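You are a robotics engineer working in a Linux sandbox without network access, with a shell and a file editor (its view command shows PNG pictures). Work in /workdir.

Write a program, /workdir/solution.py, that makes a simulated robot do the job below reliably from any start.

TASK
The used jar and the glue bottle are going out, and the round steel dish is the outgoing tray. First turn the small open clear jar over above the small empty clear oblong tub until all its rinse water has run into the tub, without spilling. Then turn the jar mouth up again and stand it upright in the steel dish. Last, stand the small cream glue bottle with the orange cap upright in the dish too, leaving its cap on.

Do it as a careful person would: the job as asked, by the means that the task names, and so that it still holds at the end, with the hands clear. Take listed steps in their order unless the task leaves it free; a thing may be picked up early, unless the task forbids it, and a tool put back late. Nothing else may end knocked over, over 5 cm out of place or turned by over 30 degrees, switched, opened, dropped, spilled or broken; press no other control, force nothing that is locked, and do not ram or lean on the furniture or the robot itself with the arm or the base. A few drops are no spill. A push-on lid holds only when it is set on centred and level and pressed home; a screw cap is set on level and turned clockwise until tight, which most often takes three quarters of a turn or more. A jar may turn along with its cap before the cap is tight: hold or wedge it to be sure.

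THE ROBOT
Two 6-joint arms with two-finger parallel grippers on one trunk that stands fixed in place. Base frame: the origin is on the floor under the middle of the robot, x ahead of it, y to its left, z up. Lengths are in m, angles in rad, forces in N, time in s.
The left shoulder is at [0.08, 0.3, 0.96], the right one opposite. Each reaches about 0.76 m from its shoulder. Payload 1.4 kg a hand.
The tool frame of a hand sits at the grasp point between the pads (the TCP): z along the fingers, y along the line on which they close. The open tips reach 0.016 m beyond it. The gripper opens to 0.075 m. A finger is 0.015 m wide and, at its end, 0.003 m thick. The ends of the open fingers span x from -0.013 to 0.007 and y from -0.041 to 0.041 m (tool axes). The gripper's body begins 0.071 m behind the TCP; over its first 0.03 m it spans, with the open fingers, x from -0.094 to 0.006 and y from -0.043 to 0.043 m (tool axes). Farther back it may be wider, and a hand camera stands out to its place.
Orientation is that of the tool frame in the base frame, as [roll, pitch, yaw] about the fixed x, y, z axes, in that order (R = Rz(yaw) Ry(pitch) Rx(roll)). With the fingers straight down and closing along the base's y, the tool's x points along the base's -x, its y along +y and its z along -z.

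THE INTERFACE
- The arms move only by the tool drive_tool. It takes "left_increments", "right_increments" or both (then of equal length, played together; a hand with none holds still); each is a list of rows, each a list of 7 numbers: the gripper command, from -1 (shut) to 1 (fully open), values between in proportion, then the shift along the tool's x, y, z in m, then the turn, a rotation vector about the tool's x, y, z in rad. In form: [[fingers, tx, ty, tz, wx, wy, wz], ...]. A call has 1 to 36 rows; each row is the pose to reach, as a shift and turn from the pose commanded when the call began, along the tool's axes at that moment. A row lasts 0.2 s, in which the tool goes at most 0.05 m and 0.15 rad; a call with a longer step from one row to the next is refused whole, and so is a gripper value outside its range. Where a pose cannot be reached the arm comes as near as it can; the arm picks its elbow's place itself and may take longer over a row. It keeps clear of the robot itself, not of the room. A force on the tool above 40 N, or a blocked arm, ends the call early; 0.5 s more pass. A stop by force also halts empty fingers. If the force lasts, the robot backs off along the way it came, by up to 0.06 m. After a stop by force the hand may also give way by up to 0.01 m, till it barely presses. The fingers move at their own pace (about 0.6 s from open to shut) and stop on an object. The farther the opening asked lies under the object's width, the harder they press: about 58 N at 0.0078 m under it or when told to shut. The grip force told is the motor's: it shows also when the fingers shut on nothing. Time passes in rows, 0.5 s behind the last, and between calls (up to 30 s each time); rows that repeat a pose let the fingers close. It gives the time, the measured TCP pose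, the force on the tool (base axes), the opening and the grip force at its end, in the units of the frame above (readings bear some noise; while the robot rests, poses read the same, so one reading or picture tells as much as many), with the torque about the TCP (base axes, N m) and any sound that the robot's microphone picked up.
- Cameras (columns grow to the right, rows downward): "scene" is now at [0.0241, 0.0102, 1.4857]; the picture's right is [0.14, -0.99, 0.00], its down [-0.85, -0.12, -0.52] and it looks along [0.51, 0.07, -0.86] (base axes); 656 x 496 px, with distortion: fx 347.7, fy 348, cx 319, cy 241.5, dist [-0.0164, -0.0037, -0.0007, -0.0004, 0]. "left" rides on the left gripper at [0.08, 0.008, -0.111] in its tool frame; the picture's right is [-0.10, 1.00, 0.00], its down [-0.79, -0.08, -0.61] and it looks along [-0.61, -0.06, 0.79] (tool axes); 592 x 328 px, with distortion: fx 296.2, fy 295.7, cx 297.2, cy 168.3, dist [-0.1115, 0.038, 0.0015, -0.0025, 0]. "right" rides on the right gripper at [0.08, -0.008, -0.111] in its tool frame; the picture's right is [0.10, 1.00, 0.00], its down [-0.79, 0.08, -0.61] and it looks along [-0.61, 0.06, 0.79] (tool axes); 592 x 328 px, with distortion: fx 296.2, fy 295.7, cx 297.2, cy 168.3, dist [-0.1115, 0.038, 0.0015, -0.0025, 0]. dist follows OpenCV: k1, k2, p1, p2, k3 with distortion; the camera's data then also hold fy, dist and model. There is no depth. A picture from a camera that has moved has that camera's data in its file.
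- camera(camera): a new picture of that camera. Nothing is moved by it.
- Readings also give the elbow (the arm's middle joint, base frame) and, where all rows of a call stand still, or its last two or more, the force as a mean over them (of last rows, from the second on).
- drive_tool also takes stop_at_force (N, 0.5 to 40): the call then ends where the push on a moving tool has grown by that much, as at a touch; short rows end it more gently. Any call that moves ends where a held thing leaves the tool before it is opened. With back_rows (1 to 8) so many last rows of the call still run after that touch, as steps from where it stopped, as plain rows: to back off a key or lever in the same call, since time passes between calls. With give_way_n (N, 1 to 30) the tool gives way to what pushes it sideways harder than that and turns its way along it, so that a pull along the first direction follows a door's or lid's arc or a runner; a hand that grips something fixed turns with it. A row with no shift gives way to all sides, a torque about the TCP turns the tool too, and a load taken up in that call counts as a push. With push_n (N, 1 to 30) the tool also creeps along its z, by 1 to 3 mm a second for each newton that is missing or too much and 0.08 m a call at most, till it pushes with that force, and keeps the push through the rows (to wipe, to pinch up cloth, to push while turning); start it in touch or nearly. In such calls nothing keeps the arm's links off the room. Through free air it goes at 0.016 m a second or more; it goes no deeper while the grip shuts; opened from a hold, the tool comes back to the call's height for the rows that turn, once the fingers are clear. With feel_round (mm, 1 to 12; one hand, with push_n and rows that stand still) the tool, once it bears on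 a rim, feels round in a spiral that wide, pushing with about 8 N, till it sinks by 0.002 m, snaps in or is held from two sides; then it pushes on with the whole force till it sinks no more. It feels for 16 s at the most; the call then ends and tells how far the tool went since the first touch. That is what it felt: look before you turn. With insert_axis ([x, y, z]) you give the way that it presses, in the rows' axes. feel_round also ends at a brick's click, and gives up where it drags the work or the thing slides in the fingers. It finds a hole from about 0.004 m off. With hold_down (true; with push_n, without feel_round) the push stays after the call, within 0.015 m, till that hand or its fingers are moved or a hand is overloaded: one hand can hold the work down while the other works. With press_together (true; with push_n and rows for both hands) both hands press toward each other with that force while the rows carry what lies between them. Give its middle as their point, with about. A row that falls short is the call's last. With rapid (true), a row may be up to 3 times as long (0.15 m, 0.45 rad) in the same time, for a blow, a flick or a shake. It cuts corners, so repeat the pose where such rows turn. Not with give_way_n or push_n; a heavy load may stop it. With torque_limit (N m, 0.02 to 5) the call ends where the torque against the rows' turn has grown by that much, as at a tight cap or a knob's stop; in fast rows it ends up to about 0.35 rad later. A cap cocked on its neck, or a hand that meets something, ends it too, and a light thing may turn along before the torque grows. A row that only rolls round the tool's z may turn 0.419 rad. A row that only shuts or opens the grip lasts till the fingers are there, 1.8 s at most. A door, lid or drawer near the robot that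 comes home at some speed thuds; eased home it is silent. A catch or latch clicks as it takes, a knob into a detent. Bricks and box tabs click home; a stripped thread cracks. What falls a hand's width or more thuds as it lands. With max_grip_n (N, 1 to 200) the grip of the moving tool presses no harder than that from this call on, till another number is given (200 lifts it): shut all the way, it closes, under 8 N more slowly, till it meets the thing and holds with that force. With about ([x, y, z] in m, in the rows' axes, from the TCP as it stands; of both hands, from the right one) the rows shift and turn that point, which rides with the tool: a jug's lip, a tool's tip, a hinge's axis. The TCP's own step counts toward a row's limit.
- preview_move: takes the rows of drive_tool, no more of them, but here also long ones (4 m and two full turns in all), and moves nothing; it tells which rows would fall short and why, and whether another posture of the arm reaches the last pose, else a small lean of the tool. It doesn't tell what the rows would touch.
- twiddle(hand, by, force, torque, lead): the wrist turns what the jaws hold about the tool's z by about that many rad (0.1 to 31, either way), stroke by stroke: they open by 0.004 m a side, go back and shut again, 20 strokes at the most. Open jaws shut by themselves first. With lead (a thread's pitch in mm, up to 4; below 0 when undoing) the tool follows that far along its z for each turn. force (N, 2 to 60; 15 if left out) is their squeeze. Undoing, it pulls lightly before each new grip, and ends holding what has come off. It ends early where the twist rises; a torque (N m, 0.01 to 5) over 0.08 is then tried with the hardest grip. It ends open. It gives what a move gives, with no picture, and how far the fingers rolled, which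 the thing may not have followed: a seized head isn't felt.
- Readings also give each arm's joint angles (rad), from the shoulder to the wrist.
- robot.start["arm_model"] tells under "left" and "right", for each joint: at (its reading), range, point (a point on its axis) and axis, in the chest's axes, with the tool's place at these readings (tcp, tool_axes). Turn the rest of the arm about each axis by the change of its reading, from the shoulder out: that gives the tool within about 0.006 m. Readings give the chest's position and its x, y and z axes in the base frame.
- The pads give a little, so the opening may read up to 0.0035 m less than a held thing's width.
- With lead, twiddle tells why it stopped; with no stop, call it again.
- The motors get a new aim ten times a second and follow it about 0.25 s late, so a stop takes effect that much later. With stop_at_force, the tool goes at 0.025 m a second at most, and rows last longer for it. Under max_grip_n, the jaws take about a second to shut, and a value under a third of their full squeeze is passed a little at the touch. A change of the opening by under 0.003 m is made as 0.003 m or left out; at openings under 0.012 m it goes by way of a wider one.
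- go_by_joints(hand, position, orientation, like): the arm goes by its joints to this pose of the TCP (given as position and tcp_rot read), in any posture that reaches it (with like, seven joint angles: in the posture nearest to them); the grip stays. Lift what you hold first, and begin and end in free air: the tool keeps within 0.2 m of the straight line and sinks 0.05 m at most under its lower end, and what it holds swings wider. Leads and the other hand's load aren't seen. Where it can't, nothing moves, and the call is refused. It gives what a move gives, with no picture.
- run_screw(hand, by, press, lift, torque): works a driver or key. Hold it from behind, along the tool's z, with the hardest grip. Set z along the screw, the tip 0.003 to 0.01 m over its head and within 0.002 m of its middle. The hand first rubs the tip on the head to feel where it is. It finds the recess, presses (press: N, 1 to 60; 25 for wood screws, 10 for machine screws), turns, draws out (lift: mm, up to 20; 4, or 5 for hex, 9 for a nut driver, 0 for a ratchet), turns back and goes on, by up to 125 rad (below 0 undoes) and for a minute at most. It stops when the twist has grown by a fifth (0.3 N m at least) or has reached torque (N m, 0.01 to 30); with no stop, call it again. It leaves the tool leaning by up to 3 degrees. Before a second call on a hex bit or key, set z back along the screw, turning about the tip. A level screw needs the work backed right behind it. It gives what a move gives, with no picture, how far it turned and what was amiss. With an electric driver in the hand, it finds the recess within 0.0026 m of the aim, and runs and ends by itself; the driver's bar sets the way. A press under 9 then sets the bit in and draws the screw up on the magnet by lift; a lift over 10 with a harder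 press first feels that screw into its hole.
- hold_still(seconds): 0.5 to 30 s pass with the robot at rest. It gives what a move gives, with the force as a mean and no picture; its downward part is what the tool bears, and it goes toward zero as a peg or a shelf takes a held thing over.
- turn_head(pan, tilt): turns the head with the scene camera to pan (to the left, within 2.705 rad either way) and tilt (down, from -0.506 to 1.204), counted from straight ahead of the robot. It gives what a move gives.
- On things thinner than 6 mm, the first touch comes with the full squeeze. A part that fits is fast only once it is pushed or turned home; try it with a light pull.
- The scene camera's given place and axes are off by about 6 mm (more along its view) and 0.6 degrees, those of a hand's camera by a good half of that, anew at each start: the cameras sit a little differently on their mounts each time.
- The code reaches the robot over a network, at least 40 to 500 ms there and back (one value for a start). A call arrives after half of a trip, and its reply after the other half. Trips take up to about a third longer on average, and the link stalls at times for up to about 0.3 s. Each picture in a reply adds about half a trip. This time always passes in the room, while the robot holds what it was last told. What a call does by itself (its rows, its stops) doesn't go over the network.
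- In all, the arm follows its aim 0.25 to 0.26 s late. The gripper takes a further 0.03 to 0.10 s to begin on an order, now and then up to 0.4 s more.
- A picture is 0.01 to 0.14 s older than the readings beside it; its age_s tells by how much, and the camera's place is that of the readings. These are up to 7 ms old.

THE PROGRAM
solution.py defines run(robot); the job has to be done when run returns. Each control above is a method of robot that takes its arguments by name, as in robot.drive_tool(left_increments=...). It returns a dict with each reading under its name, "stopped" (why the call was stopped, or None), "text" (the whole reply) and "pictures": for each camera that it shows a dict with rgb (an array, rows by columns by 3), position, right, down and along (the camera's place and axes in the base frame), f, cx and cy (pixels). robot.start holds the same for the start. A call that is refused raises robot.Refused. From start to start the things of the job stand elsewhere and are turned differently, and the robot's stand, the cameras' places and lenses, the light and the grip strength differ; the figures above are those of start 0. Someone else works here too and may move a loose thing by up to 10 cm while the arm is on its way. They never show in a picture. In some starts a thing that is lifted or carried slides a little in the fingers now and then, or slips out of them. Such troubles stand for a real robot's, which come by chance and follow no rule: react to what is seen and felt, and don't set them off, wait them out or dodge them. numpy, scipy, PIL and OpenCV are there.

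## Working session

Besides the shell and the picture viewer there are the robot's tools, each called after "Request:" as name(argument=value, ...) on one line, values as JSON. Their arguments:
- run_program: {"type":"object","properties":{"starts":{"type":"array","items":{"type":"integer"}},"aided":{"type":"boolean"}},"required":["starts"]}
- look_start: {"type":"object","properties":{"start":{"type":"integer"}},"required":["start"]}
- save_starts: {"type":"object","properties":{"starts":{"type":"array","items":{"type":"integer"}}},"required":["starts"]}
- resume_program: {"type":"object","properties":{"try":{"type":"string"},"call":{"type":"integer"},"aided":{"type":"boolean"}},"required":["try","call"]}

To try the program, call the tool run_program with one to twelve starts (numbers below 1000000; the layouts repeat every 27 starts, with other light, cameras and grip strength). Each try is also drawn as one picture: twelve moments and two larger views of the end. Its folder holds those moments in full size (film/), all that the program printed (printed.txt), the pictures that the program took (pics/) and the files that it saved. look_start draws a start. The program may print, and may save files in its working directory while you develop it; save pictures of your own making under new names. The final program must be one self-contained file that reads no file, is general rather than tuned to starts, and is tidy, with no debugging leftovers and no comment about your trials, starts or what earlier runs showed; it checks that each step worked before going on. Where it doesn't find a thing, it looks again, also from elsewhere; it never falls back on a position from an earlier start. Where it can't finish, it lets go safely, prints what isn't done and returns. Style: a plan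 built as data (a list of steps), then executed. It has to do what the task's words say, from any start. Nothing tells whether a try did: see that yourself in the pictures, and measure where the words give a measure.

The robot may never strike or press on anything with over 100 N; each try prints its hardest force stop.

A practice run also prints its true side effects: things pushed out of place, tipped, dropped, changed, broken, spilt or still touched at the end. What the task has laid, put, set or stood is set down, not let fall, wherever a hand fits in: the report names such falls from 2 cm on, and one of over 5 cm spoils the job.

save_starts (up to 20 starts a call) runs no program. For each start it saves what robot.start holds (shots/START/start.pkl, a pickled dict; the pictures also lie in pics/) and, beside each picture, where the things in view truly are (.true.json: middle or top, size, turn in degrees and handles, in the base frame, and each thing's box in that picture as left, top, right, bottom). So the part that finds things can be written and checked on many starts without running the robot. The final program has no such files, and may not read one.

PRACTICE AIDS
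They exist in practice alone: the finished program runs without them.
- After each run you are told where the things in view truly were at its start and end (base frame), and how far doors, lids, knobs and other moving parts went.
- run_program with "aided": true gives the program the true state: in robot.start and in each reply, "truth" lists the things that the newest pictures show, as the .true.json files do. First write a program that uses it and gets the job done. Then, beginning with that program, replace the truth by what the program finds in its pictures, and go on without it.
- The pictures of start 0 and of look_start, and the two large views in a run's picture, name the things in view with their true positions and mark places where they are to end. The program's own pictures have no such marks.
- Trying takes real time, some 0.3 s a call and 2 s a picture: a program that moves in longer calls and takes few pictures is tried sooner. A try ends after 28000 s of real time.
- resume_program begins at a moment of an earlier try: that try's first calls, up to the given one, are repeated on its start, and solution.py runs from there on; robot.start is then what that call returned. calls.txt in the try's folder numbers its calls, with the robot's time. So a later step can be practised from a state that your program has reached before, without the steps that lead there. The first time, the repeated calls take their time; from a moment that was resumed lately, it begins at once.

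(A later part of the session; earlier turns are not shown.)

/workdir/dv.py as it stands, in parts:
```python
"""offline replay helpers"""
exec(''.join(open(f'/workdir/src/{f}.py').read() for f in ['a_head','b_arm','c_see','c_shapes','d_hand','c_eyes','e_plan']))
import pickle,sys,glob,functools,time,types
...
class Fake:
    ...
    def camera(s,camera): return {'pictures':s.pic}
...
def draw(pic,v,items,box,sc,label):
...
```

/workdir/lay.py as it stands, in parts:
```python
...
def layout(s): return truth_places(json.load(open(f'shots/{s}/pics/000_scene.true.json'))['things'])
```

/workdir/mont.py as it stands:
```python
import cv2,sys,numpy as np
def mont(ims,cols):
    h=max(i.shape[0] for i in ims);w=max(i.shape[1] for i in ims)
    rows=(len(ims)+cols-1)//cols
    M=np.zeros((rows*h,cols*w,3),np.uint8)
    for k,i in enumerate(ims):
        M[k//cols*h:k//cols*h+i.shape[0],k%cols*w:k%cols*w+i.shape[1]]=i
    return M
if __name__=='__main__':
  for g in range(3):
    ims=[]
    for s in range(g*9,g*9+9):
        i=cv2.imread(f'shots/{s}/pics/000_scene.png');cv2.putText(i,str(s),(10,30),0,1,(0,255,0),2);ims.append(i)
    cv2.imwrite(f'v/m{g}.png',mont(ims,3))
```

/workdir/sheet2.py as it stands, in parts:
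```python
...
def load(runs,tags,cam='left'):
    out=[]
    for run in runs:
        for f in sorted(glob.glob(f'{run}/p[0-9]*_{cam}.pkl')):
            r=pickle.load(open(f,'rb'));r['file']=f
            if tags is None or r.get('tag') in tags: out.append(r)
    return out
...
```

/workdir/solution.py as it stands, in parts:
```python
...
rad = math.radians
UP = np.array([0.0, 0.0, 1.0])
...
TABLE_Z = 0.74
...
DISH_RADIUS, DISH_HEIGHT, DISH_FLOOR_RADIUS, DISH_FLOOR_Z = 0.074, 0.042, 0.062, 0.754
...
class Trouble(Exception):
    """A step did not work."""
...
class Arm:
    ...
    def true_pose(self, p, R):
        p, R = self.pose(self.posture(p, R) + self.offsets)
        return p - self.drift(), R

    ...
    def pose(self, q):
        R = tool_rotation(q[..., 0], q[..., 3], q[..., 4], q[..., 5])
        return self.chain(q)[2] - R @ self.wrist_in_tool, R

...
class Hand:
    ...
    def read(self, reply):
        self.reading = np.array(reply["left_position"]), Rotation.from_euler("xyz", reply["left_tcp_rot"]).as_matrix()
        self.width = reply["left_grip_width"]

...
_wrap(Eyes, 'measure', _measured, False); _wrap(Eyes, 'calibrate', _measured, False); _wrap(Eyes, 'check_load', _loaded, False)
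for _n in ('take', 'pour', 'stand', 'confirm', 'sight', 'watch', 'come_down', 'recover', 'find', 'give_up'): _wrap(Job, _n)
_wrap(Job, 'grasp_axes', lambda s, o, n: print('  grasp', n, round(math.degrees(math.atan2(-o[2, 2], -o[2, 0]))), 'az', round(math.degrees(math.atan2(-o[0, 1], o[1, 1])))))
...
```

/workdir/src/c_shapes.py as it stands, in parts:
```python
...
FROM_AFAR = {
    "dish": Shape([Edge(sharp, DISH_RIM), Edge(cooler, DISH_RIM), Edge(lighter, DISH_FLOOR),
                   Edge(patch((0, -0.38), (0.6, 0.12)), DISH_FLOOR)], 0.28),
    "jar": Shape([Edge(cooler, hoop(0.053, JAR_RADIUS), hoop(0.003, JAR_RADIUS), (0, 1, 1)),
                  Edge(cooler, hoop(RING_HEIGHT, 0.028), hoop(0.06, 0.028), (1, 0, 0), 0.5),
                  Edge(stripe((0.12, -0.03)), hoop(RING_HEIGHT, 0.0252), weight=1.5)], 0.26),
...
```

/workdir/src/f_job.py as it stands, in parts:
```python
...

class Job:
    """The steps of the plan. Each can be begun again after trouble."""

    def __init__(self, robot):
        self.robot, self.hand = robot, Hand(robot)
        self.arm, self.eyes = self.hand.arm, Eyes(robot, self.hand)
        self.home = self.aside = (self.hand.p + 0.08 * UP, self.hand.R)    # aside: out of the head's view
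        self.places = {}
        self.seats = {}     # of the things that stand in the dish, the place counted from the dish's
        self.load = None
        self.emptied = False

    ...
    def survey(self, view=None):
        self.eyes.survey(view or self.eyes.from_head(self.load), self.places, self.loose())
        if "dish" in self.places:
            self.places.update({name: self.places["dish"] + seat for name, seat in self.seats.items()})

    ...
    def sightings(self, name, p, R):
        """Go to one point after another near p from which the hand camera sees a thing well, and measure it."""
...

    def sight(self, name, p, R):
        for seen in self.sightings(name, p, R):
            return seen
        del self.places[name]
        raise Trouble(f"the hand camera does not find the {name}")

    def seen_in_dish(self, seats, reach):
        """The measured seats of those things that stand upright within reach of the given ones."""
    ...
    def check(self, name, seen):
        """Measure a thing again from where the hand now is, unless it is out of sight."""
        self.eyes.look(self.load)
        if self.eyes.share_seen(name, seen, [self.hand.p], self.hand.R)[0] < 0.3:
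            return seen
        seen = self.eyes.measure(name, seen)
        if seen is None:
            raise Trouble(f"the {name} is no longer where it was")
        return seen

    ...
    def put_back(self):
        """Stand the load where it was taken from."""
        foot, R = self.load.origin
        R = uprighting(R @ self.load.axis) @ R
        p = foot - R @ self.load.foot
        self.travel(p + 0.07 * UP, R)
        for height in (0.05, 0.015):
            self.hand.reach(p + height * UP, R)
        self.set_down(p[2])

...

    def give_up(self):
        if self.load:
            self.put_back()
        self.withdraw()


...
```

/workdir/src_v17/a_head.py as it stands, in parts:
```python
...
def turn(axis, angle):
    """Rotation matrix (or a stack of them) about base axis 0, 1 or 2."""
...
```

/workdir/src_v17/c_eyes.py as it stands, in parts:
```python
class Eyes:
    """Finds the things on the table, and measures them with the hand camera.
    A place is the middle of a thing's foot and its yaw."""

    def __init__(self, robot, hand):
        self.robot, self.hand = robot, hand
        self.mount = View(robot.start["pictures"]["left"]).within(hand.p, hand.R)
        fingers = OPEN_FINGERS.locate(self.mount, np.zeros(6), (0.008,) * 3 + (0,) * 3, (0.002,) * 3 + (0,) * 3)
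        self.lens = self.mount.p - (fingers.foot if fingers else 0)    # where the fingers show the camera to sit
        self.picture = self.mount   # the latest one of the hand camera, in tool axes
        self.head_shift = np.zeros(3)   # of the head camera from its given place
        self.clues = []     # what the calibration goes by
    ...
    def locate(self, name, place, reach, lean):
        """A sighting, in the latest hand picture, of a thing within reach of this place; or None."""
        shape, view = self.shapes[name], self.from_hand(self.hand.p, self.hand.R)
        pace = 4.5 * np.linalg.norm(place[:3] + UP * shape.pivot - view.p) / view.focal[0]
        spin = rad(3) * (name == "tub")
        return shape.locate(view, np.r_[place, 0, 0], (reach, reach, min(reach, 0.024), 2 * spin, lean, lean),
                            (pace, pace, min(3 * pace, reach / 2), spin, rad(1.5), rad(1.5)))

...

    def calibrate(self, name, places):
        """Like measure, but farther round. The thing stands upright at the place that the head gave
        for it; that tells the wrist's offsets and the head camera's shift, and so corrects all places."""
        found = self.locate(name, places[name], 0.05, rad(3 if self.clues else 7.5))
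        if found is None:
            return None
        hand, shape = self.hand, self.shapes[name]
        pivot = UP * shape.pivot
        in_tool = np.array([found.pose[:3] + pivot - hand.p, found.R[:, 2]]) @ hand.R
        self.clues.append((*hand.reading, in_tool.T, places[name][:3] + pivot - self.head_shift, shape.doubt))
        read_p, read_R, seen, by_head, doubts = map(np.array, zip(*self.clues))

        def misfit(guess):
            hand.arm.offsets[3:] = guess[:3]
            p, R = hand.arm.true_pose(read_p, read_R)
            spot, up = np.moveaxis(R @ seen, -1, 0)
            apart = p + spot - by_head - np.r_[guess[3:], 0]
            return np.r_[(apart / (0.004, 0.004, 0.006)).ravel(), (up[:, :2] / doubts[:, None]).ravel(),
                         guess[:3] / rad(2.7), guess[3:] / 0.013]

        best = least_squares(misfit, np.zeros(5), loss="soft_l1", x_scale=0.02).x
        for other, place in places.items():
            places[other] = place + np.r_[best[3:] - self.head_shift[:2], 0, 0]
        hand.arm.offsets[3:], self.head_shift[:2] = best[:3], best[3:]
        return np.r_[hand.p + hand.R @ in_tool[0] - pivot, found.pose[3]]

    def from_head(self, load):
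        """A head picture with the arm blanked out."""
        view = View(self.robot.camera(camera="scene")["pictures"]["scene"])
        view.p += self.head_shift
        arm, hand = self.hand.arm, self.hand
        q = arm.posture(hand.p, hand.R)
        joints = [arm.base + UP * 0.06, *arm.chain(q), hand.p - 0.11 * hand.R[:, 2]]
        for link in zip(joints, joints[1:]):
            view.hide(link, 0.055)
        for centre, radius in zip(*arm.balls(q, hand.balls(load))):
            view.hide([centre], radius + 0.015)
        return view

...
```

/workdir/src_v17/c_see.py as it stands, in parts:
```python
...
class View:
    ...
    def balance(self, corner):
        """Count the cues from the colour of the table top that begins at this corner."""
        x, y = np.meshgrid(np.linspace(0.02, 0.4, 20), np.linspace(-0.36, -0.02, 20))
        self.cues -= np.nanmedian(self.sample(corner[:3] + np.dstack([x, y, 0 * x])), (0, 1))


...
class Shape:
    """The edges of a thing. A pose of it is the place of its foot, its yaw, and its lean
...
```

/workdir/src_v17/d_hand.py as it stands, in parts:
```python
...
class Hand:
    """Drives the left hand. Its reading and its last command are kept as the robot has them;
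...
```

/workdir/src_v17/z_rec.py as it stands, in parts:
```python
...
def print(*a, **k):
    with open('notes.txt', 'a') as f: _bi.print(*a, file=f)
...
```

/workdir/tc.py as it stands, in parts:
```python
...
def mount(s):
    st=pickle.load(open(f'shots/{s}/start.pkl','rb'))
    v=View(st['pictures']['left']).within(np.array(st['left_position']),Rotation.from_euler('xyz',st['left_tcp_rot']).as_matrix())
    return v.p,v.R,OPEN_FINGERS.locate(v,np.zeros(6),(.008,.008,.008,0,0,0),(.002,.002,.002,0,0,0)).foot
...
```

```bash
cd /workdir && grep -vE "load sc" runs/027_start163/notes.txt | cut -c1-175 | head -30; echo; grep -vE "load sc" runs/027_start167/notes.txt | cut -c1-175 | sed -n '22,60p'; echo;  grep -vE "load sc" runs/027_start170/notes.txt | cut -c1-175 | tail -32
```

```text
    2 p001 survey [0.84 0.5  0.4  0.47 0.53] {'dish': [-1, 1], 'jar': [3, 3], 'bottle': [-1, 0], 'tub': [0, 0]}
   * FAKE early jar [ 54 -30   0   0]
  grasp jar 120 az 90
    5 p002 survey [0.49 0.56 0.56] {'dish': [-1, 1], 'jar': [57, -28], 'bottle': [0, 2], 'tub': [1, 0]}
    6 p003 take:jar/sight:jar                           jar sc 0.16 NONE lag [ 1 -3 -4] off [0. 0. 0.] sh [0 0]
    8 p004 survey [0.5  0.51 0.54] {'dish': [-1, 1], 'jar': [57, -28], 'bottle': [-1, 2], 'tub': [1, 0]}
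    9 p005 take:jar/sight:jar                           jar sc 0.26 d [-1  1 17] rel [ -51    0 -129] true-app [-4  1] lag [-1  0 -7] off [-2.8  1.8 -1.2] sh [-52  26]
   13 p006 take:jar/come_down:jar                       jar sc 0.38 d [ -5  -3 -14] rel [  -7   -1 -150] true-app [1 4] lag [ 1 -2  6] 
   15 p007 take:jar/come_down:jar                       jar sc 0.37 d [1 0 2] rel [   0    4 -134] true-app [0 3] lag [ 0 -2  4] 
   18 p008 take:jar/come_down:jar                       jar sc 0.39 d [-1  2 -1] rel [ -1   5 -78] true-app [2 1] lag [-1  0 -5] 
   20 p009 take:jar/come_down:jar                       jar sc 0.31 d [0 0 2] rel [ -1   3 -32] true-app [2 0] lag [-3  0 -5] 
   25 p011 survey [0.48 0.55] {'dish': [-53, 28], 'bottle': [-51, 28], 'tub': [-51, 26]}
   26 p012 pour/sight:tub                               tub sc 0.31 d [  6 -11   0] rel [  51  -39 -152] true-app [4 9] lag [ 4 -3 14] off [-1.9  2.1 -2.2] sh [-10   2]
   * FAKE late tub [43 10  0  0]
   28 p013 survey [0.49 0.52] {'dish': [-11, 3], 'bottle': [-10, 3], 'tub': [34, 12]}
   29 p014 pour                                         tub sc 0.19 NONE lag [8 1 7] 
Trouble while trying to empty the jar into the tub: the tub is no longer where it was
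   33 p015 survey [0.51 0.49 0.53] {'dish': [-11, 3], 'bottle': [-10, 2], 'tub': [-10, 2]}
   35 p016 survey [0.46 0.54] {'dish': [-11, 3], 'bottle': [-9, 3], 'tub': [-10, 2]}
   36 p017 pour/sight:tub                               tub sc 0.37 d [ 2 -1 -1] rel [  10  -11 -168] true-app [4 6] lag [ 5 -3  3] off [-1.7  2.1 -2.5] sh [-6 -5]
   38 p018 survey [0.48 0.49] {'dish': [-8, -3], 'bottle': [-6, -3], 'tub': [-6, -5]}
   39 p019 pour                                         tub sc 0.31 d [1 7 4] rel [ -55    1 -154] true-app [ 3 -1] lag [ 5 -1  3] 
   48 p021 survey [0.56] {'dish': [-7, -3], 'bottle': [-7, -3], 'tub': [-6, -5]}
   49 p022 stand:jar/sight:dish                         dish sc 0.44 d [ 0 -3 10] rel [  12  -46 -138] true-app [6 8] lag [ 0 -3 -2] off [-1.8  1.9 -2. ] sh [-6 -6]
   * FAKE late dish [ 7 34  0  0]
   54 p024 stand:jar/come_down:dish                     dish sc 0.12 NONE lag [-2  0 -4] 
Trouble while trying to stand the jar in the dish: the dish is no longer where it was
   58 p025 survey [0.51 0.48 0.51] {'dish': [-7, -4], 'bottle': [-5, -5], 'tub': [-6, -6]}
   60 p026 survey [0.38 0.52] {'dish': [-8, -8], 'bottle': [-5, -5], 'tub': [-6, -6]}
   61 p027 stand:jar/sight:dish                         dish sc 0.46 d [ 1 -2  8] rel [ -16  -13 -140] true-app [5 7] lag [ 0 -2 -2] off [-1.8  1.8 -1.9] sh [-5 -7]

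   38 p015 take:jar/come_down:jar                       jar sc 0.38 d [-1 -2  0] rel [ -1   1 -80] true-app [-1  0] lag [-2 -2 -5] 
   40 p016 take:jar/come_down:jar                       jar sc 0.37 d [0 0 1] rel [  1   2 -32] true-app [-1  1] lag [-1 -3 -4] 
   45 p018 survey [0.44 0.51 0.52] {'dish': [-2, 6], 'bottle': [1, 0], 'tub': [-2, 3]}
   46 p019 pour/sight:tub                               tub sc 0.41 d [ 6 -3 -2] rel [ -20  -11 -194] true-app [-5  2] lag [ 3 -6  4] off [ 5.8 -0.5  0.4] sh [ 5 -8]
   * FAKE late tub [-52 -16   0   0]
   48 p020 survey [0.43 0.51 0.33 0.33] {'dish': [-1, 3], 'bottle': [2, -2], 'tub': None}
   49 p021 pour                                         tub sc 0.11 NONE lag [ 1 -6 12] 
Trouble while trying to empty the jar into the tub: the tub is no longer where it was
   53 p022 survey [0.45 0.49 0.51] {'dish': [-1, 7], 'bottle': [2, -2], 'tub': [-1, 0]}
   55 p023 survey [0.44 0.5  0.51] {'dish': [-1, 2], 'bottle': [1, -2], 'tub': [-1, 0]}
   56 p024 pour/sight:tub                               tub sc 0.43 d [ 5 -2 -2] rel [ -21   -7 -199] true-app [-5  2] lag [ 3 -5  3] off [ 5.9 -0.4  0.2] sh [ 6 -9]
   58 p025 survey [0.44 0.49 0.46] {'dish': [0, 2], 'bottle': [3, -3], 'tub': [-1, -1]}
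   59 p026 pour                                         tub sc 0.36 d [1 2 1] rel [ -38  -17 -162] true-app [-5  0] lag [ 5 -3  4] 
   * FAKE early dish [18 29  0  0]
   69 p028 survey [] {'dish': [18, 36], 'bottle': [3, -3], 'tub': [0, 0]}
   70 p029 stand:jar/sight:dish                         dish sc 0.41 d [-14 -36   3] rel [  28  -24 -153] true-app [-2  1] lag [ 2  0 -2] off [ 6.2 -0.5  0.1] sh [ 4 -9]
   74 p031 stand:jar/come_down:dish                     dish sc 0.30 d [2 1 3] rel [ -16  -16 -111] true-app [-4  0] lag [ 0  1 -6] 
  release at 6 lag [ 0  1 -3]
   84 p033 survey [] {'dish': [17, 35], 'bottle': [1, -4], 'tub': [-2, -1]}
   85 p034 stand:jar/confirm                            dish sc 0.42 d [-13 -33   5] rel [  14  -35 -171] true-app [-2 -1] lag [-1 -1 -5] off [ 6.6 -0.6  0. ] sh [  3 -10]
   85 p034 stand:jar/confirm                            jar sc 0.24 d [ 7  5 -2] rel [  36  -15 -159] true-app [-3  1] lag [-1 -1 -5] 
   * FAKE early bottle [ 4 40  0  0]
  grasp bottle 90 az 80
   88 p035 survey [0.46 0.52] {'dish': [-2, 0], 'bottle': [4, 36], 'tub': [-4, -2]}
Trouble while trying to take the glue bottle: the dish has been moved
   91 p036 survey [0.47 0.5  0.53] {'dish': [-2, 0], 'bottle': [-1, -4], 'tub': [-5, -2]}
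  grasp bottle 100 az 80
   94 p037 survey [0.45 0.41] {'dish': [-2, 0], 'bottle': [-1, -4], 'tub': [-7, 0]}
   95 p038 take:bottle/sight:bottle                     bottle sc 0.49 d [0 0 1] rel [   0    2 -160] true-app [0 3] lag [-1 -1  1] off [ 6.5 -0.5 -0. ] sh [  3 -10]
   97 p039 take:bottle/come_down:bottle                 bottle sc 0.48 d [ 0  1 -2] rel [   1    3 -164] true-app [0 3] lag [-1 -1  2] 
  100 p040 take:bottle/come_down:bottle                 bottle sc 0.42 d [ 0  1 -2] rel [   0    5 -110] true-app [-1  1] lag [-3  1 -5] 
  102 p041 take:bottle/come_down:bottle                 bottle sc 0.36 d [ 0 -3  2] rel [  1  -2 -59] true-app [0 4] lag [-2  0 -4] 
  105 p042 take:bottle/come_down:bottle                 bottle sc 0.38 d [ 0 -1  0] rel [  0   2 -62] true-app [0 6] lag [ 0 -2 -3] 
  110 p044 survey [] {'dish': [-2, 0], 'tub': [-5, -2]}
  111 p045 stand:bottle/sight:dish                      dish sc 0.39 d [6 0 4] rel [  -1   17 -199] true-app [-4  1] lag [-1 -3 -1] off [ 6.5 -0.3  0.1] sh [  4 -10]
  114 p046 stand:bottle/come_down:dish                  dish sc 0.36 d [ 0 -3 -1] rel [  30   26 -175] true-app [-4  3] lag [ 1 -2  6] 
  117 p047 stand:bottle/come_down:dish                  dish sc 0.33 d [0 2 0] rel [  27   25 -122] true-app [-4  1] lag [ 2 -1 -2] 
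  122 p048 stand:bottle/come_down:dish                  dish sc 0.30 d [-1 -1 -3] rel [ 21  21 -91] true-app [-3  2] lag [ 1 -3  6] 
  release at 5 lag [-1  1 -3]

   * FAKE late bottle [84 47  0  0]
  100 p037 take:bottle/come_down:bottle                 bottle sc 0.07 NONE lag [ 1  2 -4] 
Trouble while trying to take the glue bottle: the bottle is no longer where it was
  103 p038 survey [0.47 0.34] {'dish': [-5, -4], 'bottle': [79, 42], 'tub': [-6, -3]}
  grasp bottle 90 az -130
  106 p039 survey [0.48 0.36] {'dish': [-5, -3], 'bottle': [79, 42], 'tub': [-6, -3]}
  107 p040 take:bottle/sight:bottle                     bottle sc 0.17 NONE lag [ 1 -1 -4] off [ 3.1  2.2 -4.9] sh [-18 -13]
  109 p041 survey [0.48 0.36] {'dish': [-5, -4], 'bottle': [79, 42], 'tub': [-5, -3]}
  110 p042 take:bottle/sight:bottle                     bottle sc 0.21 NONE lag [-1  0  5] off [ 3.1  2.2 -4.9] sh [-18 -13]
  112 p043 survey [0.47 0.34] {'dish': [-5, -4], 'bottle': [79, 42], 'tub': [-6, -3]}
  113 p044 take:bottle/sight:bottle                     bottle sc 0.19 NONE lag [ 2  3 -2] off [ 3.1  2.2 -4.9] sh [-18 -13]
Trouble while trying to take the glue bottle: the hand camera does not find the bottle
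  116 p045 survey [0.47 0.41 0.34] {'dish': [-5, -4], 'bottle': [-5, -5], 'tub': [-6, -3]}
  grasp bottle 90 az -130
  119 p046 survey [0.45] {'dish': [-4, -3], 'bottle': [-5, -5], 'tub': [-6, -3]}
  120 p047 take:bottle/sight:bottle                     bottle sc 0.50 d [ 3  2 -2] rel [   2    0 -166] true-app [2 3] lag [ 1  0 -2] off [ 3.   2.4 -4.7] sh [-17 -12]
  122 p048 take:bottle/come_down:bottle                 bottle sc 0.51 d [2 2 1] rel [   2    1 -162] true-app [1 1] lag [ 2  2 -2] 
  125 p049 take:bottle/come_down:bottle                 bottle sc 0.44 d [1 1 0] rel [   0   -2 -106] true-app [0 0] lag [ 1  3 -3] 
  129 p050 take:bottle/come_down:bottle                 bottle sc 0.41 d [ 1 -1 -2] rel [  0  -5 -61] true-app [-1  1] lag [1 1 1] 
  134 p052 survey [] {'dish': [-5, -4], 'tub': [-6, -2]}
  135 p053 stand:bottle/sight:dish                      dish sc 0.43 d [-3 -1  8] rel [  35    4 -188] true-app [8 4] lag [-1 -2 -1] off [ 3.   2.3 -4.7] sh [-18 -12]
  140 p054 stand:bottle/come_down:dish                  dish sc 0.34 d [ 5  6 -8] rel [ -26  -26 -174] true-app [ 3 -2] lag [1 0 8] 
  142 p055 stand:bottle/come_down:dish                  dish sc 0.35 d [-2 -5  6] rel [ -30  -36 -163] true-app [5 3] lag [ 2  1 10] 
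  145 p056 stand:bottle/come_down:dish                  dish sc 0.34 d [-1 -2 -1] rel [ -26  -31 -118] true-app [7 5] lag [ 0 -1 -1] 
  148 p057 stand:bottle/come_down:dish                  dish sc 0.31 d [ 1  0 -1] rel [-20 -26 -84] true-app [6 5] lag [-1 -1 -3] 
  release at -2 lag [-2  1 -3]
  159 p058 survey [] {'dish': [-5, -4], 'tub': [-6, -2]}
  160 p059 stand:bottle/confirm                         dish sc 0.36 d [-2  0  3] rel [  86  -60 -164] true-app [8 4] lag [-1  0  3] off [ 3.   2.2 -4.5] sh [-18 -12]
  160 p059 stand:bottle/confirm                         bottle sc 0.45 d [ 3  2 -1] rel [ 113  -32 -152] true-app [6 3] lag [-1  0  3] 
  160 p059 stand:bottle/confirm                         jar sc 0.47 d [ 3  0 -1] rel [  73  -77 -151] true-app [5 3] lag [-1  0  3] 
Done: the jar is emptied and stands in the dish with the glue bottle.
cpu 49 calls 161 seats {'jar': [-13, -17], 'bottle': [27, 28]} true {'jar': [-16, -18], 'bottle': [25, 27]}
```

```bash
cd /workdir && cat > t44.py <<'EOF'
import re,glob,numpy as np
D=[];S=[];first=[]
for f in sorted(glob.glob('runs/01[6-9]_*/notes.txt')+glob.glob('runs/02[56]_*/notes.txt')):
    n=0
    for l in open(f):
        m=re.search(r'(\w+) sc (\S+) d \[(.*?)\].* off \[(.*?)\] sh \[(.*?)\]',l)
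        if m:
            d=np.array(m[3].split(),float);s=np.array(m[5].split(),float);o=np.array(m[4].split(),float)
            D.append((np.hypot(*d[:2]),abs(d[2]),np.hypot(*s),np.abs(o).max(),n,f[5:-10],m[1]));n+=1
for k,name in enumerate(['dxy','dz','shift','off']):
    print(name,[(round(r[k],1),)+r[4:] for r in sorted(D,key=lambda r:-r[k])[:8]])
print(len(D),np.percentile([r[0] for r in D],[50,90,99]))
EOF
python3 t44.py | sed 's/np.float64//g'
```

```text
dxy [((15.0), 4, '017_start9', 'bottle'), ((15.0), 4, '025_start132', 'bottle'), ((12.2), 4, '016_start12', 'bottle'), ((12.0), 4, '017_start24', 'bottle'), ((11.4), 4, '019_start120', 'bottle'), ((10.0), 2, '025_start132', 'dish'), ((9.5), 4, '026_start138', 'bottle'), ((9.1), 7, '016_start8', 'dish')]
dz [((19.0), 4, '017_start9', 'bottle'), ((18.0), 4, '016_start12', 'bottle'), ((17.0), 4, '019_start120', 'bottle'), ((16.0), 7, '019_start108', 'bottle'), ((16.0), 4, '025_start132', 'bottle'), ((15.0), 4, '017_start24', 'bottle'), ((14.0), 8, '019_start108', 'bottle'), ((14.0), 4, '026_start144', 'bottle')]
shift [((24.8), 2, '026_start135', 'dish'), ((24.1), 1, '026_start135', 'tub'), ((24.1), 3, '026_start135', 'dish'), ((23.4), 0, '026_start135', 'jar'), ((22.7), 4, '026_start135', 'bottle'), ((22.7), 5, '026_start135', 'dish'), ((22.7), 6, '026_start135', 'dish'), ((21.6), 1, '016_start8', 'tub')]
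off [((6.4), 3, '016_start5', 'dish'), ((6.4), 4, '016_start5', 'bottle'), ((6.3), 5, '016_start5', 'dish'), ((6.3), 7, '019_start113', 'dish'), ((6.2), 6, '016_start5', 'dish'), ((6.1), 2, '016_start5', 'dish'), ((6.1), 6, '019_start113', 'dish'), ((6.1), 6, '019_start120', 'dish')]
379 [ 2.23606798  6.08276253 11.53336832]
```

```bash
cd /workdir && cp -r src src_v18 && python3 - <<'EOF'
import re
def sub(f, old, new, count=1):
    s = open(f'src/{f}.py').read()
    assert s.count(old) == count, (f, old, s.count(old))
    open(f'src/{f}.py', 'w').write(s.replace(old, new))

# ---- eyes: plausibility gate, header
sub('c_eyes', 'class Eyes:\n    """Finds the things on the table, and measures them with the hand camera.\n    A place is the middle of a thing\'s foot and its yaw."""\n',
'''# ---------------------------------------------------------------------------- looking

class Places(dict):
    """For each thing that has been found, the middle of its foot and its yaw."""

    def __missing__(self, name):
        raise Trouble(f"the {name} is not to be seen")

    def lose(self, name):
        """Forget a place that has proved wrong, and end the step."""
        del self[name]
        raise Trouble(f"the {name} is no longer where it was")


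class Eyes:
    """Finds the things on the table, and measures them with the hand camera."""
''')
s = open('src/c_eyes.py').read()
a, b = s.index('    def calibrate('), s.index('    def from_head(')
s = s[:a] + '''    def calibrate(self, name, places):
        """Like measure, but farther round. The thing stands upright at the place that the head gave
        for it; that tells the wrist's offsets and the head camera's shift, and so corrects all places."""
        found = self.locate(name, places[name], 0.05, rad(3 if self.clues else 7.5))
        if found is None:
            return None
        hand, arm, shape = self.hand, copy.deepcopy(self.hand.arm), self.shapes[name]
        pivot = UP * shape.pivot
        in_tool = np.array([found.pose[:3] + pivot - hand.p, found.R[:, 2]]) @ hand.R
        clue = (*hand.reading, in_tool.T, places[name][:3] + pivot - self.head_shift, shape.doubt)
        read_p, read_R, seen, by_head, doubts = map(np.array, zip(*self.clues, clue))

        def errors(guess):
            arm.offsets[3:] = guess[:3]
            p, R = arm.true_pose(read_p, read_R)
            spot, up = np.moveaxis(R @ seen, -1, 0)
            return p + spot - by_head - np.r_[guess[3:], 0], up[:, :2]

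        def misfit(guess):
            apart, lean = errors(guess)
            return np.r_[(apart / (0.004, 0.004, 0.006)).ravel(), (lean / doubts[:, None]).ravel(),
                         guess[:3] / rad(2.7), guess[3:] / 0.013]

        best = least_squares(misfit, np.zeros(5), loss="soft_l1", x_scale=0.02).x
        if np.linalg.norm(errors(best)[0][-1, :2]) > 0.025 or np.linalg.norm(best[3:]) > 0.04:
            places.lose(name)   # farther off than the cameras can err: it has been moved
        self.clues.append(clue)
        for other, place in places.items():
            places[other] = place + np.r_[best[3:] - self.head_shift[:2], 0, 0]
        hand.arm.offsets[3:], self.head_shift[:2] = best[:3], best[3:]
        return np.r_[hand.p + hand.R @ in_tool[0] - pivot, found.pose[3]]

''' + s[b:]
open('src/c_eyes.py', 'w').write(s)

# ---- job
sub('f_job', '''class Job:
    """The steps of the plan.''', '''HEAD_ANGLES = [(0.2, 1.0), (0.35, 0.9), (0.05, 1.1), (0.2, 1.0)]    # pan and tilt
LOOKOUTS = [(-0.03, -0.07, 0.21), (-0.04, -0.21, 0.21)]     # for the hand, from the table's corner
ON_FLOOR = np.array([0, 0, DISH_FLOOR_Z - TABLE_Z, 0])      # the seat in the middle of the dish
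CLEAR_Z = TABLE_Z + 0.13    # above all the things of the job
GRIP_FORCE = 45.0


class Job:
    """The steps of the plan.''')
sub('f_job', 'self.places = {}\n', 'self.places = Places()\n')
sub('f_job', '''    def sight(self, name, p, R):
        for seen in self.sightings(name, p, R):
            return seen
        del self.places[name]
        raise Trouble(f"the hand camera does not find the {name}")
''', '''    def sight(self, name, p, R):
        """The place of a thing as the hand camera first measures it from near p."""
        seen = next(self.sightings(name, p, R), None)
        if seen is None:
            self.places.lose(name)
        return seen
''')
sub('f_job', '''        if seen is None:
            raise Trouble(f"the {name} is no longer where it was")
''', '''        if seen is None:
            self.places.lose(name)
''')
sub('f_job', '''        """Stand the load where it was taken from."""
        foot, R = self.load.origin
''', '''        """Stand the load, if there is one, where it was taken from."""
        if not self.load:
            return
        foot, R = self.load.origin
''')
s = open('src/f_job.py').read()
s = s[:s.index('    def give_up(')].rstrip() + '''


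# ---------------------------------------------------------------------------- the plan

PLAN = [
    ("find the things", Job.find, "jar", "tub", "dish", "bottle"),
    ("take the jar", Job.take, "jar"),
    ("empty the jar into the tub", Job.pour),
    ("stand the jar in the dish", Job.stand, "jar"),
    ("take the glue bottle", Job.take, "bottle"),
    ("stand the glue bottle in the dish", Job.stand, "bottle"),
    ("draw the hand back", Job.withdraw),
]
RETREAT = [
    ("let go safely", Job.put_back),
    ("draw the hand back", Job.withdraw),
]
ATTEMPTS = 6


def attempt(job, what, action, *arguments):
    """Do a step once; tell whether it worked."""
    try:
        action(job, *arguments)
    except (Trouble, job.robot.Refused) as trouble:
        print(f"Trouble while trying to {what}: {trouble}")
        return False
    return True


def execute(job, steps):
    """Do the steps in order, each till it has worked; give those that are left undone."""
    for index, step in enumerate(steps):
        for _ in range(ATTEMPTS):
            if attempt(job, *step):
                break
            attempt(job, "recover", Job.recover)
        else:
            return steps[index:]
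    return []


def run(robot):
    job = Job(robot)
    undone = execute(job, PLAN)
    if undone:
        execute(job, RETREAT)
        print("Not done:", "; ".join(step[0] for step in undone))
    else:
        print("Done: the jar is emptied and stands in the dish with the glue bottle.")
'''
open('src/f_job.py', 'w').write(s)
sub('z_rec', "'find', 'give_up')", "'find')")
EOF
./build.sh a_head b_arm c_see c_shapes d_hand c_eyes e_plan f_job; awk 'length>118{print FNR": "length}' solution.py; python3 - <<'EOF'
import ast,re,collections
src=open('/workdir/solution.py').read();t=ast.parse(src)
names=[]
for n in ast.walk(t):
    if isinstance(n,(ast.FunctionDef,ast.ClassDef)): names.append(n.name)
for n in t.body:
    if isinstance(n,ast.Assign):
        names+= [x.id for tg in n.targets for x in ast.walk(tg) if isinstance(x,ast.Name)]
    if isinstance(n,(ast.Import,ast.ImportFrom)): names+=[a.asname or a.name for a in n.names]
print('once only:',[n for n in names if len(re.findall(r'\b'+n+r'\b',src))<2])
print('no docstring:',[n.name for n in ast.walk(t) if isinstance(n,(ast.FunctionDef,ast.ClassDef)) and not ast.get_docstring(n) and n.end_lineno-n.lineno>3])
EOF
```

```text
1292 ../solution.py
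473: 120
640: 119
1082: 119
1096: 119
once only: ['run', '__missing__']
no docstring: ['Sighting', 'run', '__init__', 'posture', 'distance', '__init__', 'project', '__init__', 'balls', 'merit', '__init__', 'take', 'pour', 'stand', 'errors']
```

```bash
cd /workdir && grep -l "shots" *.py | tr '\n' ' '; ls -t t*.py | head -20 | tr '\n' ' '; echo; cat ds.py | head -50; cat lay.py | head -30; du -sh runs shots; df -h . | tail -1
```

```text
crop.py k1.py lay.py mont.py t1.py t12.py t15.py t16.py t2.py t28.py t3.py t39.py t4.py t40.py t7.py t8.py tab.py tc.py t44.py t43.py t42.py t41.py t39.py t40.py t38.py t2.py t37.py t36.py t35.py t34.py t33.py t31.py t32.py t30.py t28.py t27.py t26.py t17.py 
from dv import *
ims=[]
for g in sys.argv[1].split(','):
  for f in sorted(glob.glob('runs/'+g)):
    r,h,e,ld=replay(f);v=e.from_head(ld);P={k:x for k,x in r['state']['places'].items() if k=='table'}
    e.survey(v,P,list(FROM_AFAR))
    ims.append(draw(r['pictures']['scene'],v,[(FROM_AFAR[k],x[:3],turn(2,x[3]),(0,255,0)) for k,x in P.items() if k!='table'],(160,110,460,340),float(sys.argv[2]),f[5:]))
cv2.imwrite('v/a.png',mont(ims,int(sys.argv[3])))
import json,numpy as np,math
def truth_places(things):
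    t={x['name']:x for x in things};P={}
    if 'clear tool box' in t: P['table']=np.r_[np.array(t['clear tool box']['centre'][:2])+[0.312-.498,0.273+.232],0.74,0]
    for k,n in [('jar','silica gel jar'),('bottle','small glue bottle'),('tub','dry box'),('dish','nut dish')]:
        if n in t:
            x=t[n];P[k]=np.r_[x.get('centre',x.get('top'))[:2],x.get('foot_top_z',[.74])[0],math.radians(x['yaw'])]
    return P
def layout(s): return truth_places(json.load(open(f'shots/{s}/pics/000_scene.true.json'))['things'])
3.7G	runs
303M	shots
/dev/vda        252G  5.8G   76G   8% /
```

Request:
save_starts(starts=[200,201,202,203,204,205,206,207,208,209,210,211,212,213,214,215,216,217,218,219])

```text
shots/200: start.pkl, pics/000_scene.true.json, pics/000_right.true.json, pics/000_left.true.json
shots/201: start.pkl, pics/000_scene.true.json, pics/000_right.true.json, pics/000_left.true.json
shots/202: start.pkl, pics/000_scene.true.json, pics/000_right.true.json, pics/000_left.true.json
shots/203: start.pkl, pics/000_scene.true.json, pics/000_right.true.json, pics/000_left.true.json
shots/204: start.pkl, pics/000_scene.true.json, pics/000_right.true.json, pics/000_left.true.json
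shots/205: start.pkl, pics/000_scene.true.json, pics/000_right.true.json, pics/000_left.true.json
shots/206: start.pkl, pics/000_scene.true.json, pics/000_right.true.json, pics/000_left.true.json
shots/207: start.pkl, pics/000_scene.true.json, pics/000_right.true.json, pics/000_left.true.json
shots/208: start.pkl, pics/000_scene.true.json, pics/000_right.true.json, pics/000_left.true.json
shots/209: start.pkl, pics/000_scene.true.json, pics/000_right.true.json, pics/000_left.true.json
shots/210: start.pkl, pics/000_scene.true.json, pics/000_right.true.json, pics/000_left.true.json
shots/211: start.pkl, pics/000_scene.true.json, pics/000_right.true.json, pics/000_left.true.json
shots/212: start.pkl, pics/000_scene.true.json, pics/000_right.true.json, pics/000_left.true.json
shots/213: start.pkl, pics/000_scene.true.json, pics/000_right.true.json, pics/000_left.true.json
shots/214: start.pkl, pics/000_scene.true.json, pics/000_right.true.json, pics/000_left.true.json
shots/215: start.pkl, pics/000_scene.true.json, pics/000_right.true.json, pics/000_left.true.json
shots/216: start.pkl, pics/000_scene.true.json, pics/000_right.true.json, pics/000_left.true.json
shots/217: start.pkl, pics/000_scene.true.json, pics/000_right.true.json, pics/000_left.true.json
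shots/218: start.pkl, pics/000_scene.true.json, pics/000_right.true.json, pics/000_left.true.json
shots/219: start.pkl, pics/000_scene.true.json, pics/000_right.true.json, pics/000_left.true.json
```

Request:
save_starts(starts=[220,221,222,223,224,225,226,227,228,229,230,231,232,233,234,235,236,237,238,239])

```text
shots/220: start.pkl, pics/000_scene.true.json, pics/000_right.true.json, pics/000_left.true.json
shots/221: start.pkl, pics/000_scene.true.json, pics/000_right.true.json, pics/000_left.true.json
shots/222: start.pkl, pics/000_scene.true.json, pics/000_right.true.json, pics/000_left.true.json
shots/223: start.pkl, pics/000_scene.true.json, pics/000_right.true.json, pics/000_left.true.json
shots/224: start.pkl, pics/000_scene.true.json, pics/000_right.true.json, pics/000_left.true.json
shots/225: start.pkl, pics/000_scene.true.json, pics/000_right.true.json, pics/000_left.true.json
shots/226: start.pkl, pics/000_scene.true.json, pics/000_right.true.json, pics/000_left.true.json
shots/227: start.pkl, pics/000_scene.true.json, pics/000_right.true.json, pics/000_left.true.json
shots/228: start.pkl, pics/000_scene.true.json, pics/000_right.true.json, pics/000_left.true.json
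shots/229: start.pkl, pics/000_scene.true.json, pics/000_right.true.json, pics/000_left.true.json
shots/230: start.pkl, pics/000_scene.true.json, pics/000_right.true.json, pics/000_left.true.json
shots/231: start.pkl, pics/000_scene.true.json, pics/000_right.true.json, pics/000_left.true.json
shots/232: start.pkl, pics/000_scene.true.json, pics/000_right.true.json, pics/000_left.true.json
shots/233: start.pkl, pics/000_scene.true.json, pics/000_right.true.json, pics/000_left.true.json
shots/234: start.pkl, pics/000_scene.true.json, pics/000_right.true.json, pics/000_left.true.json
shots/235: start.pkl, pics/000_scene.true.json, pics/000_right.true.json, pics/000_left.true.json
shots/236: start.pkl, pics/000_scene.true.json, pics/000_right.true.json, pics/000_left.true.json
shots/237: start.pkl, pics/000_scene.true.json, pics/000_right.true.json, pics/000_left.true.json
shots/238: start.pkl, pics/000_scene.true.json, pics/000_right.true.json, pics/000_left.true.json
shots/239: start.pkl, pics/000_scene.true.json, pics/000_right.true.json, pics/000_left.true.json
```

Request:
save_starts(starts=[240,241,242,243,244,245,246,247,248,249,250,251,252,253,254,255,256,257,258,259])

```text
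shots/240: start.pkl, pics/000_scene.true.json, pics/000_right.true.json, pics/000_left.true.json
shots/241: start.pkl, pics/000_scene.true.json, pics/000_right.true.json, pics/000_left.true.json
shots/242: start.pkl, pics/000_scene.true.json, pics/000_right.true.json, pics/000_left.true.json
shots/243: start.pkl, pics/000_scene.true.json, pics/000_right.true.json, pics/000_left.true.json
shots/244: start.pkl, pics/000_scene.true.json, pics/000_right.true.json, pics/000_left.true.json
shots/245: start.pkl, pics/000_scene.true.json, pics/000_right.true.json, pics/000_left.true.json
shots/246: start.pkl, pics/000_scene.true.json, pics/000_right.true.json, pics/000_left.true.json
shots/247: start.pkl, pics/000_scene.true.json, pics/000_right.true.json, pics/000_left.true.json
shots/248: start.pkl, pics/000_scene.true.json, pics/000_right.true.json, pics/000_left.true.json
shots/249: start.pkl, pics/000_scene.true.json, pics/000_right.true.json, pics/000_left.true.json
shots/250: start.pkl, pics/000_scene.true.json, pics/000_right.true.json, pics/000_left.true.json
shots/251: start.pkl, pics/000_scene.true.json, pics/000_right.true.json, pics/000_left.true.json
shots/252: start.pkl, pics/000_scene.true.json, pics/000_right.true.json, pics/000_left.true.json
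shots/253: start.pkl, pics/000_scene.true.json, pics/000_right.true.json, pics/000_left.true.json
shots/254: start.pkl, pics/000_scene.true.json, pics/000_right.true.json, pics/000_left.true.json
shots/255: start.pkl, pics/000_scene.true.json, pics/000_right.true.json, pics/000_left.true.json
shots/256: start.pkl, pics/000_scene.true.json, pics/000_right.true.json, pics/000_left.true.json
shots/257: start.pkl, pics/000_scene.true.json, pics/000_right.true.json, pics/000_left.true.json
shots/258: start.pkl, pics/000_scene.true.json, pics/000_right.true.json, pics/000_left.true.json
shots/259: start.pkl, pics/000_scene.true.json, pics/000_right.true.json, pics/000_left.true.json
```

Request:
save_starts(starts=[260,261,262,263,264,265,266,267,268,269,270,271,272,273,274,275,276,277,278,279])

```text
shots/260: start.pkl, pics/000_scene.true.json, pics/000_right.true.json, pics/000_left.true.json
shots/261: start.pkl, pics/000_scene.true.json, pics/000_right.true.json, pics/000_left.true.json
shots/262: start.pkl, pics/000_scene.true.json, pics/000_right.true.json, pics/000_left.true.json
shots/263: start.pkl, pics/000_scene.true.json, pics/000_right.true.json, pics/000_left.true.json
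shots/264: start.pkl, pics/000_scene.true.json, pics/000_right.true.json, pics/000_left.true.json
shots/265: start.pkl, pics/000_scene.true.json, pics/000_right.true.json, pics/000_left.true.json
shots/266: start.pkl, pics/000_scene.true.json, pics/000_right.true.json, pics/000_left.true.json
shots/267: start.pkl, pics/000_scene.true.json, pics/000_right.true.json, pics/000_left.true.json
shots/268: start.pkl, pics/000_scene.true.json, pics/000_right.true.json, pics/000_left.true.json
shots/269: start.pkl, pics/000_scene.true.json, pics/000_right.true.json, pics/000_left.true.json
shots/270: start.pkl, pics/000_scene.true.json, pics/000_right.true.json, pics/000_left.true.json
shots/271: start.pkl, pics/000_scene.true.json, pics/000_right.true.json, pics/000_left.true.json
shots/272: start.pkl, pics/000_scene.true.json, pics/000_right.true.json, pics/000_left.true.json
shots/273: start.pkl, pics/000_scene.true.json, pics/000_right.true.json, pics/000_left.true.json
shots/274: start.pkl, pics/000_scene.true.json, pics/000_right.true.json, pics/000_left.true.json
shots/275: start.pkl, pics/000_scene.true.json, pics/000_right.true.json, pics/000_left.true.json
shots/276: start.pkl, pics/000_scene.true.json, pics/000_right.true.json, pics/000_left.true.json
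shots/277: start.pkl, pics/000_scene.true.json, pics/000_right.true.json, pics/000_left.true.json
shots/278: start.pkl, pics/000_scene.true.json, pics/000_right.true.json, pics/000_left.true.json
shots/279: start.pkl, pics/000_scene.true.json, pics/000_right.true.json, pics/000_left.true.json
```

```bash
cd /workdir && cat t2.py; cat t28.py
```

```text
from dv import *
from lay import layout
st=pickle.load(open('shots/4/start.pkl','rb'));arm=Arm(st)
D=np.degrees
def az(R): return D(math.atan2(-R[0,1],R[1,1]))
def one(s):
    P=layout(s);o=f'{s:2d} r {np.linalg.norm((P["tub"][:3]-arm.base)[:2]):.2f}';K=KINDS['jar'];pj=K.pitches[0];bl=obstacles(P,['jar'])
    for d4,slide,rot in ((0,0,0),(-4,0,0),(5,0,0),(0,.02,0),(0,0,6),(0,0,-6)):
      arm.offsets[3]=rad(d4)
      m,R=best_stance(arm,P['jar'][:3]+UP*K.grip_height,pj,.075,bl)
      if R is None: o+=' | nograsp';continue
      L=Load('jar',R.T@(-UP*(K.grip_height+slide)),turn(1,rad(rot))@R.T@UP);B=np.vstack([hand_balls(.063),L.balls()])
      try:
        p,Rs=pour_path(arm,P['tub'],L,B,bl);t=np.arccos((Rs@L.axis)[:,2]);lipz=(p+Rs@(L.foot+.088*L.axis))[:,2]-NECK_RADIUS*np.sin(t)-.801-SAG
        q=arm.posture(p,Rs)
        o+=f' | {D(t[0]):.0f}-{D(t[-1]):.0f} h {np.interp(90,D(t),lipz)*1000:3.0f} {lipz[-1]*1000:3.0f} b{D(q[:,1]-q[:,2]).min():.0f}'
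      except Trouble as e: o+=f' | FAIL'.ljust(23)
    return o
from multiprocessing import Pool
for o in Pool(2).map(one,range(27)): print(o)
from dv import *
from lay import layout
st=pickle.load(open('shots/0/start.pkl','rb'));arm=Arm(st);R=Rotation.from_euler('xyz',st['left_tcp_rot']).as_matrix()
seen=set()
for s in range(27):
    P=layout(s)
    if 'table' not in P: continue
    k=tuple(P['table'][:2].round(2))
    if k in seen: continue
    seen.add(k);B=obstacles(P);o=[]
    for x,y in [(-0.03, -0.07), (-0.04, -0.21)]:
        q=arm.posture(P['table'][:3]+(x,y,.21),R);o.append((round(float(np.degrees(arm.slack(q)))),round(float(clearance(arm,q,hand_balls(.075),B))*1000)))
    print(s,k,o)
```

```bash
cd /workdir && cat > t45.py <<'EOF'
from dv import *
from lay import layout
sc=[];L=Shape.locate
def loc(self,*a,**k):
    least,self.least=self.least,-9
    try: s=L(self,*a,**k)
    finally: self.least=least
    sc.append(s.score);return s if s.score>=least else None
Shape.locate=loc
def one(s):
    st=pickle.load(open(f'shots/{s}/start.pkl','rb'));f=Fake(st);f.pic=st['pictures'];sc.clear()
    h=Hand(f);e=Eyes(f,h);P=Places();e.survey(e.from_head(None),P,list(FROM_AFAR));T=layout(s)
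    err={n:(P[n]-T[n]) for n in P if n in T}
    m=np.median([err[n][:2] for n in err],0)
    rel={n:np.linalg.norm(err[n][:2]-m)*1000 if n in err else -1 for n in ('table',*FROM_AFAR)}
    yaw=(np.degrees(err['tub'][3])+90)%180-90 if 'tub' in err else 99
    return s,list(sc),np.linalg.norm(m)*1000,rel,yaw,np.linalg.norm(e.lens-e.mount.p)*1000
from multiprocessing import Pool
a,b=map(int,sys.argv[1:3])
out=Pool(2).map(one,range(a,b))
for s,c,m,rel,yaw,lens in out:
    if min(rel.values())<0 or max(rel.values())>11 or abs(yaw)>6 or m>28 or c[0]<.55: print(s,np.round(c,2),round(m),{k:round(v) for k,v in rel.items()},round(yaw))
C=np.array([c for _,c,*_ in out if len(c)==6]);print('fingers table dish jar bottle tub: min',C.min(0),'median',np.median(C,0));print('shift max',max(o[2] for o in out),'lens max',max(o[5] for o in out))
EOF
export OMP_NUM_THREADS=1 OPENBLAS_NUM_THREADS=1; time python3 t45.py 200 280
```

```text
274 [0.81 0.82 0.42 0.44 0.17 0.58] 9 {'table': 1, 'dish': 6, 'jar': 1, 'bottle': -1, 'tub': 3} 0
fingers table dish jar bottle tub: min [0.764 0.749 0.404 0.325 0.169 0.344] median [0.816 0.83  0.479 0.442 0.493 0.512]
shift max 21.67219705268061 lens max 9.165868494972289
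real	1m47.317s
user	3m13.691s
sys	0m12.499s
```

```bash
cd /workdir && cat > t46.py <<'EOF'
from dv import *
from lay import layout
def one(s):
    st=pickle.load(open(f'shots/{s}/start.pkl','rb'));f=Fake(st);f.pic=st['pictures']
    h=Hand(f);e=Eyes.__new__(Eyes);e.robot,e.hand,e.head_shift=f,h,np.zeros(3);T=layout(s);v=e.from_head(None);v.balance(T['table'][:3])
    r=FROM_AFAR['tub'].locate(v,np.r_[T['tub'],0,0],np.array((.027,.027,0,.1,0,0)),np.array((.009,.009,0,.1,0,0)),2.5)
    return (r.score if r else 0),s
from multiprocessing import Pool
low=sorted(Pool(2).map(one,range(200,280)))[:3];print(low)
ims=[]
for s in [274]+[s for _,s in low]:
    st=pickle.load(open(f'shots/{s}/start.pkl','rb'));f=Fake(st);f.pic=st['pictures'];h=Hand(f);e=Eyes(f,h);P=Places();v=e.from_head(None);e.survey(e.from_head(None),P,list(FROM_AFAR))
    ims.append(draw(st['pictures']['scene'],v,[(FROM_AFAR[k],x[:3],turn(2,x[3]),(0,255,0)) for k,x in P.items() if k!='table'],(160,110,460,340),2.2,str(s)))
cv2.imwrite('v/a.png',mont(ims,2))
EOF
export OMP_NUM_THREADS=1 OPENBLAS_NUM_THREADS=1; python3 t46.py
```

```text
[(np.float64(0.34473366264639205), 271), (np.float64(0.37619209816229726), 243), (np.float64(0.3835151245624852), 244)]
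```

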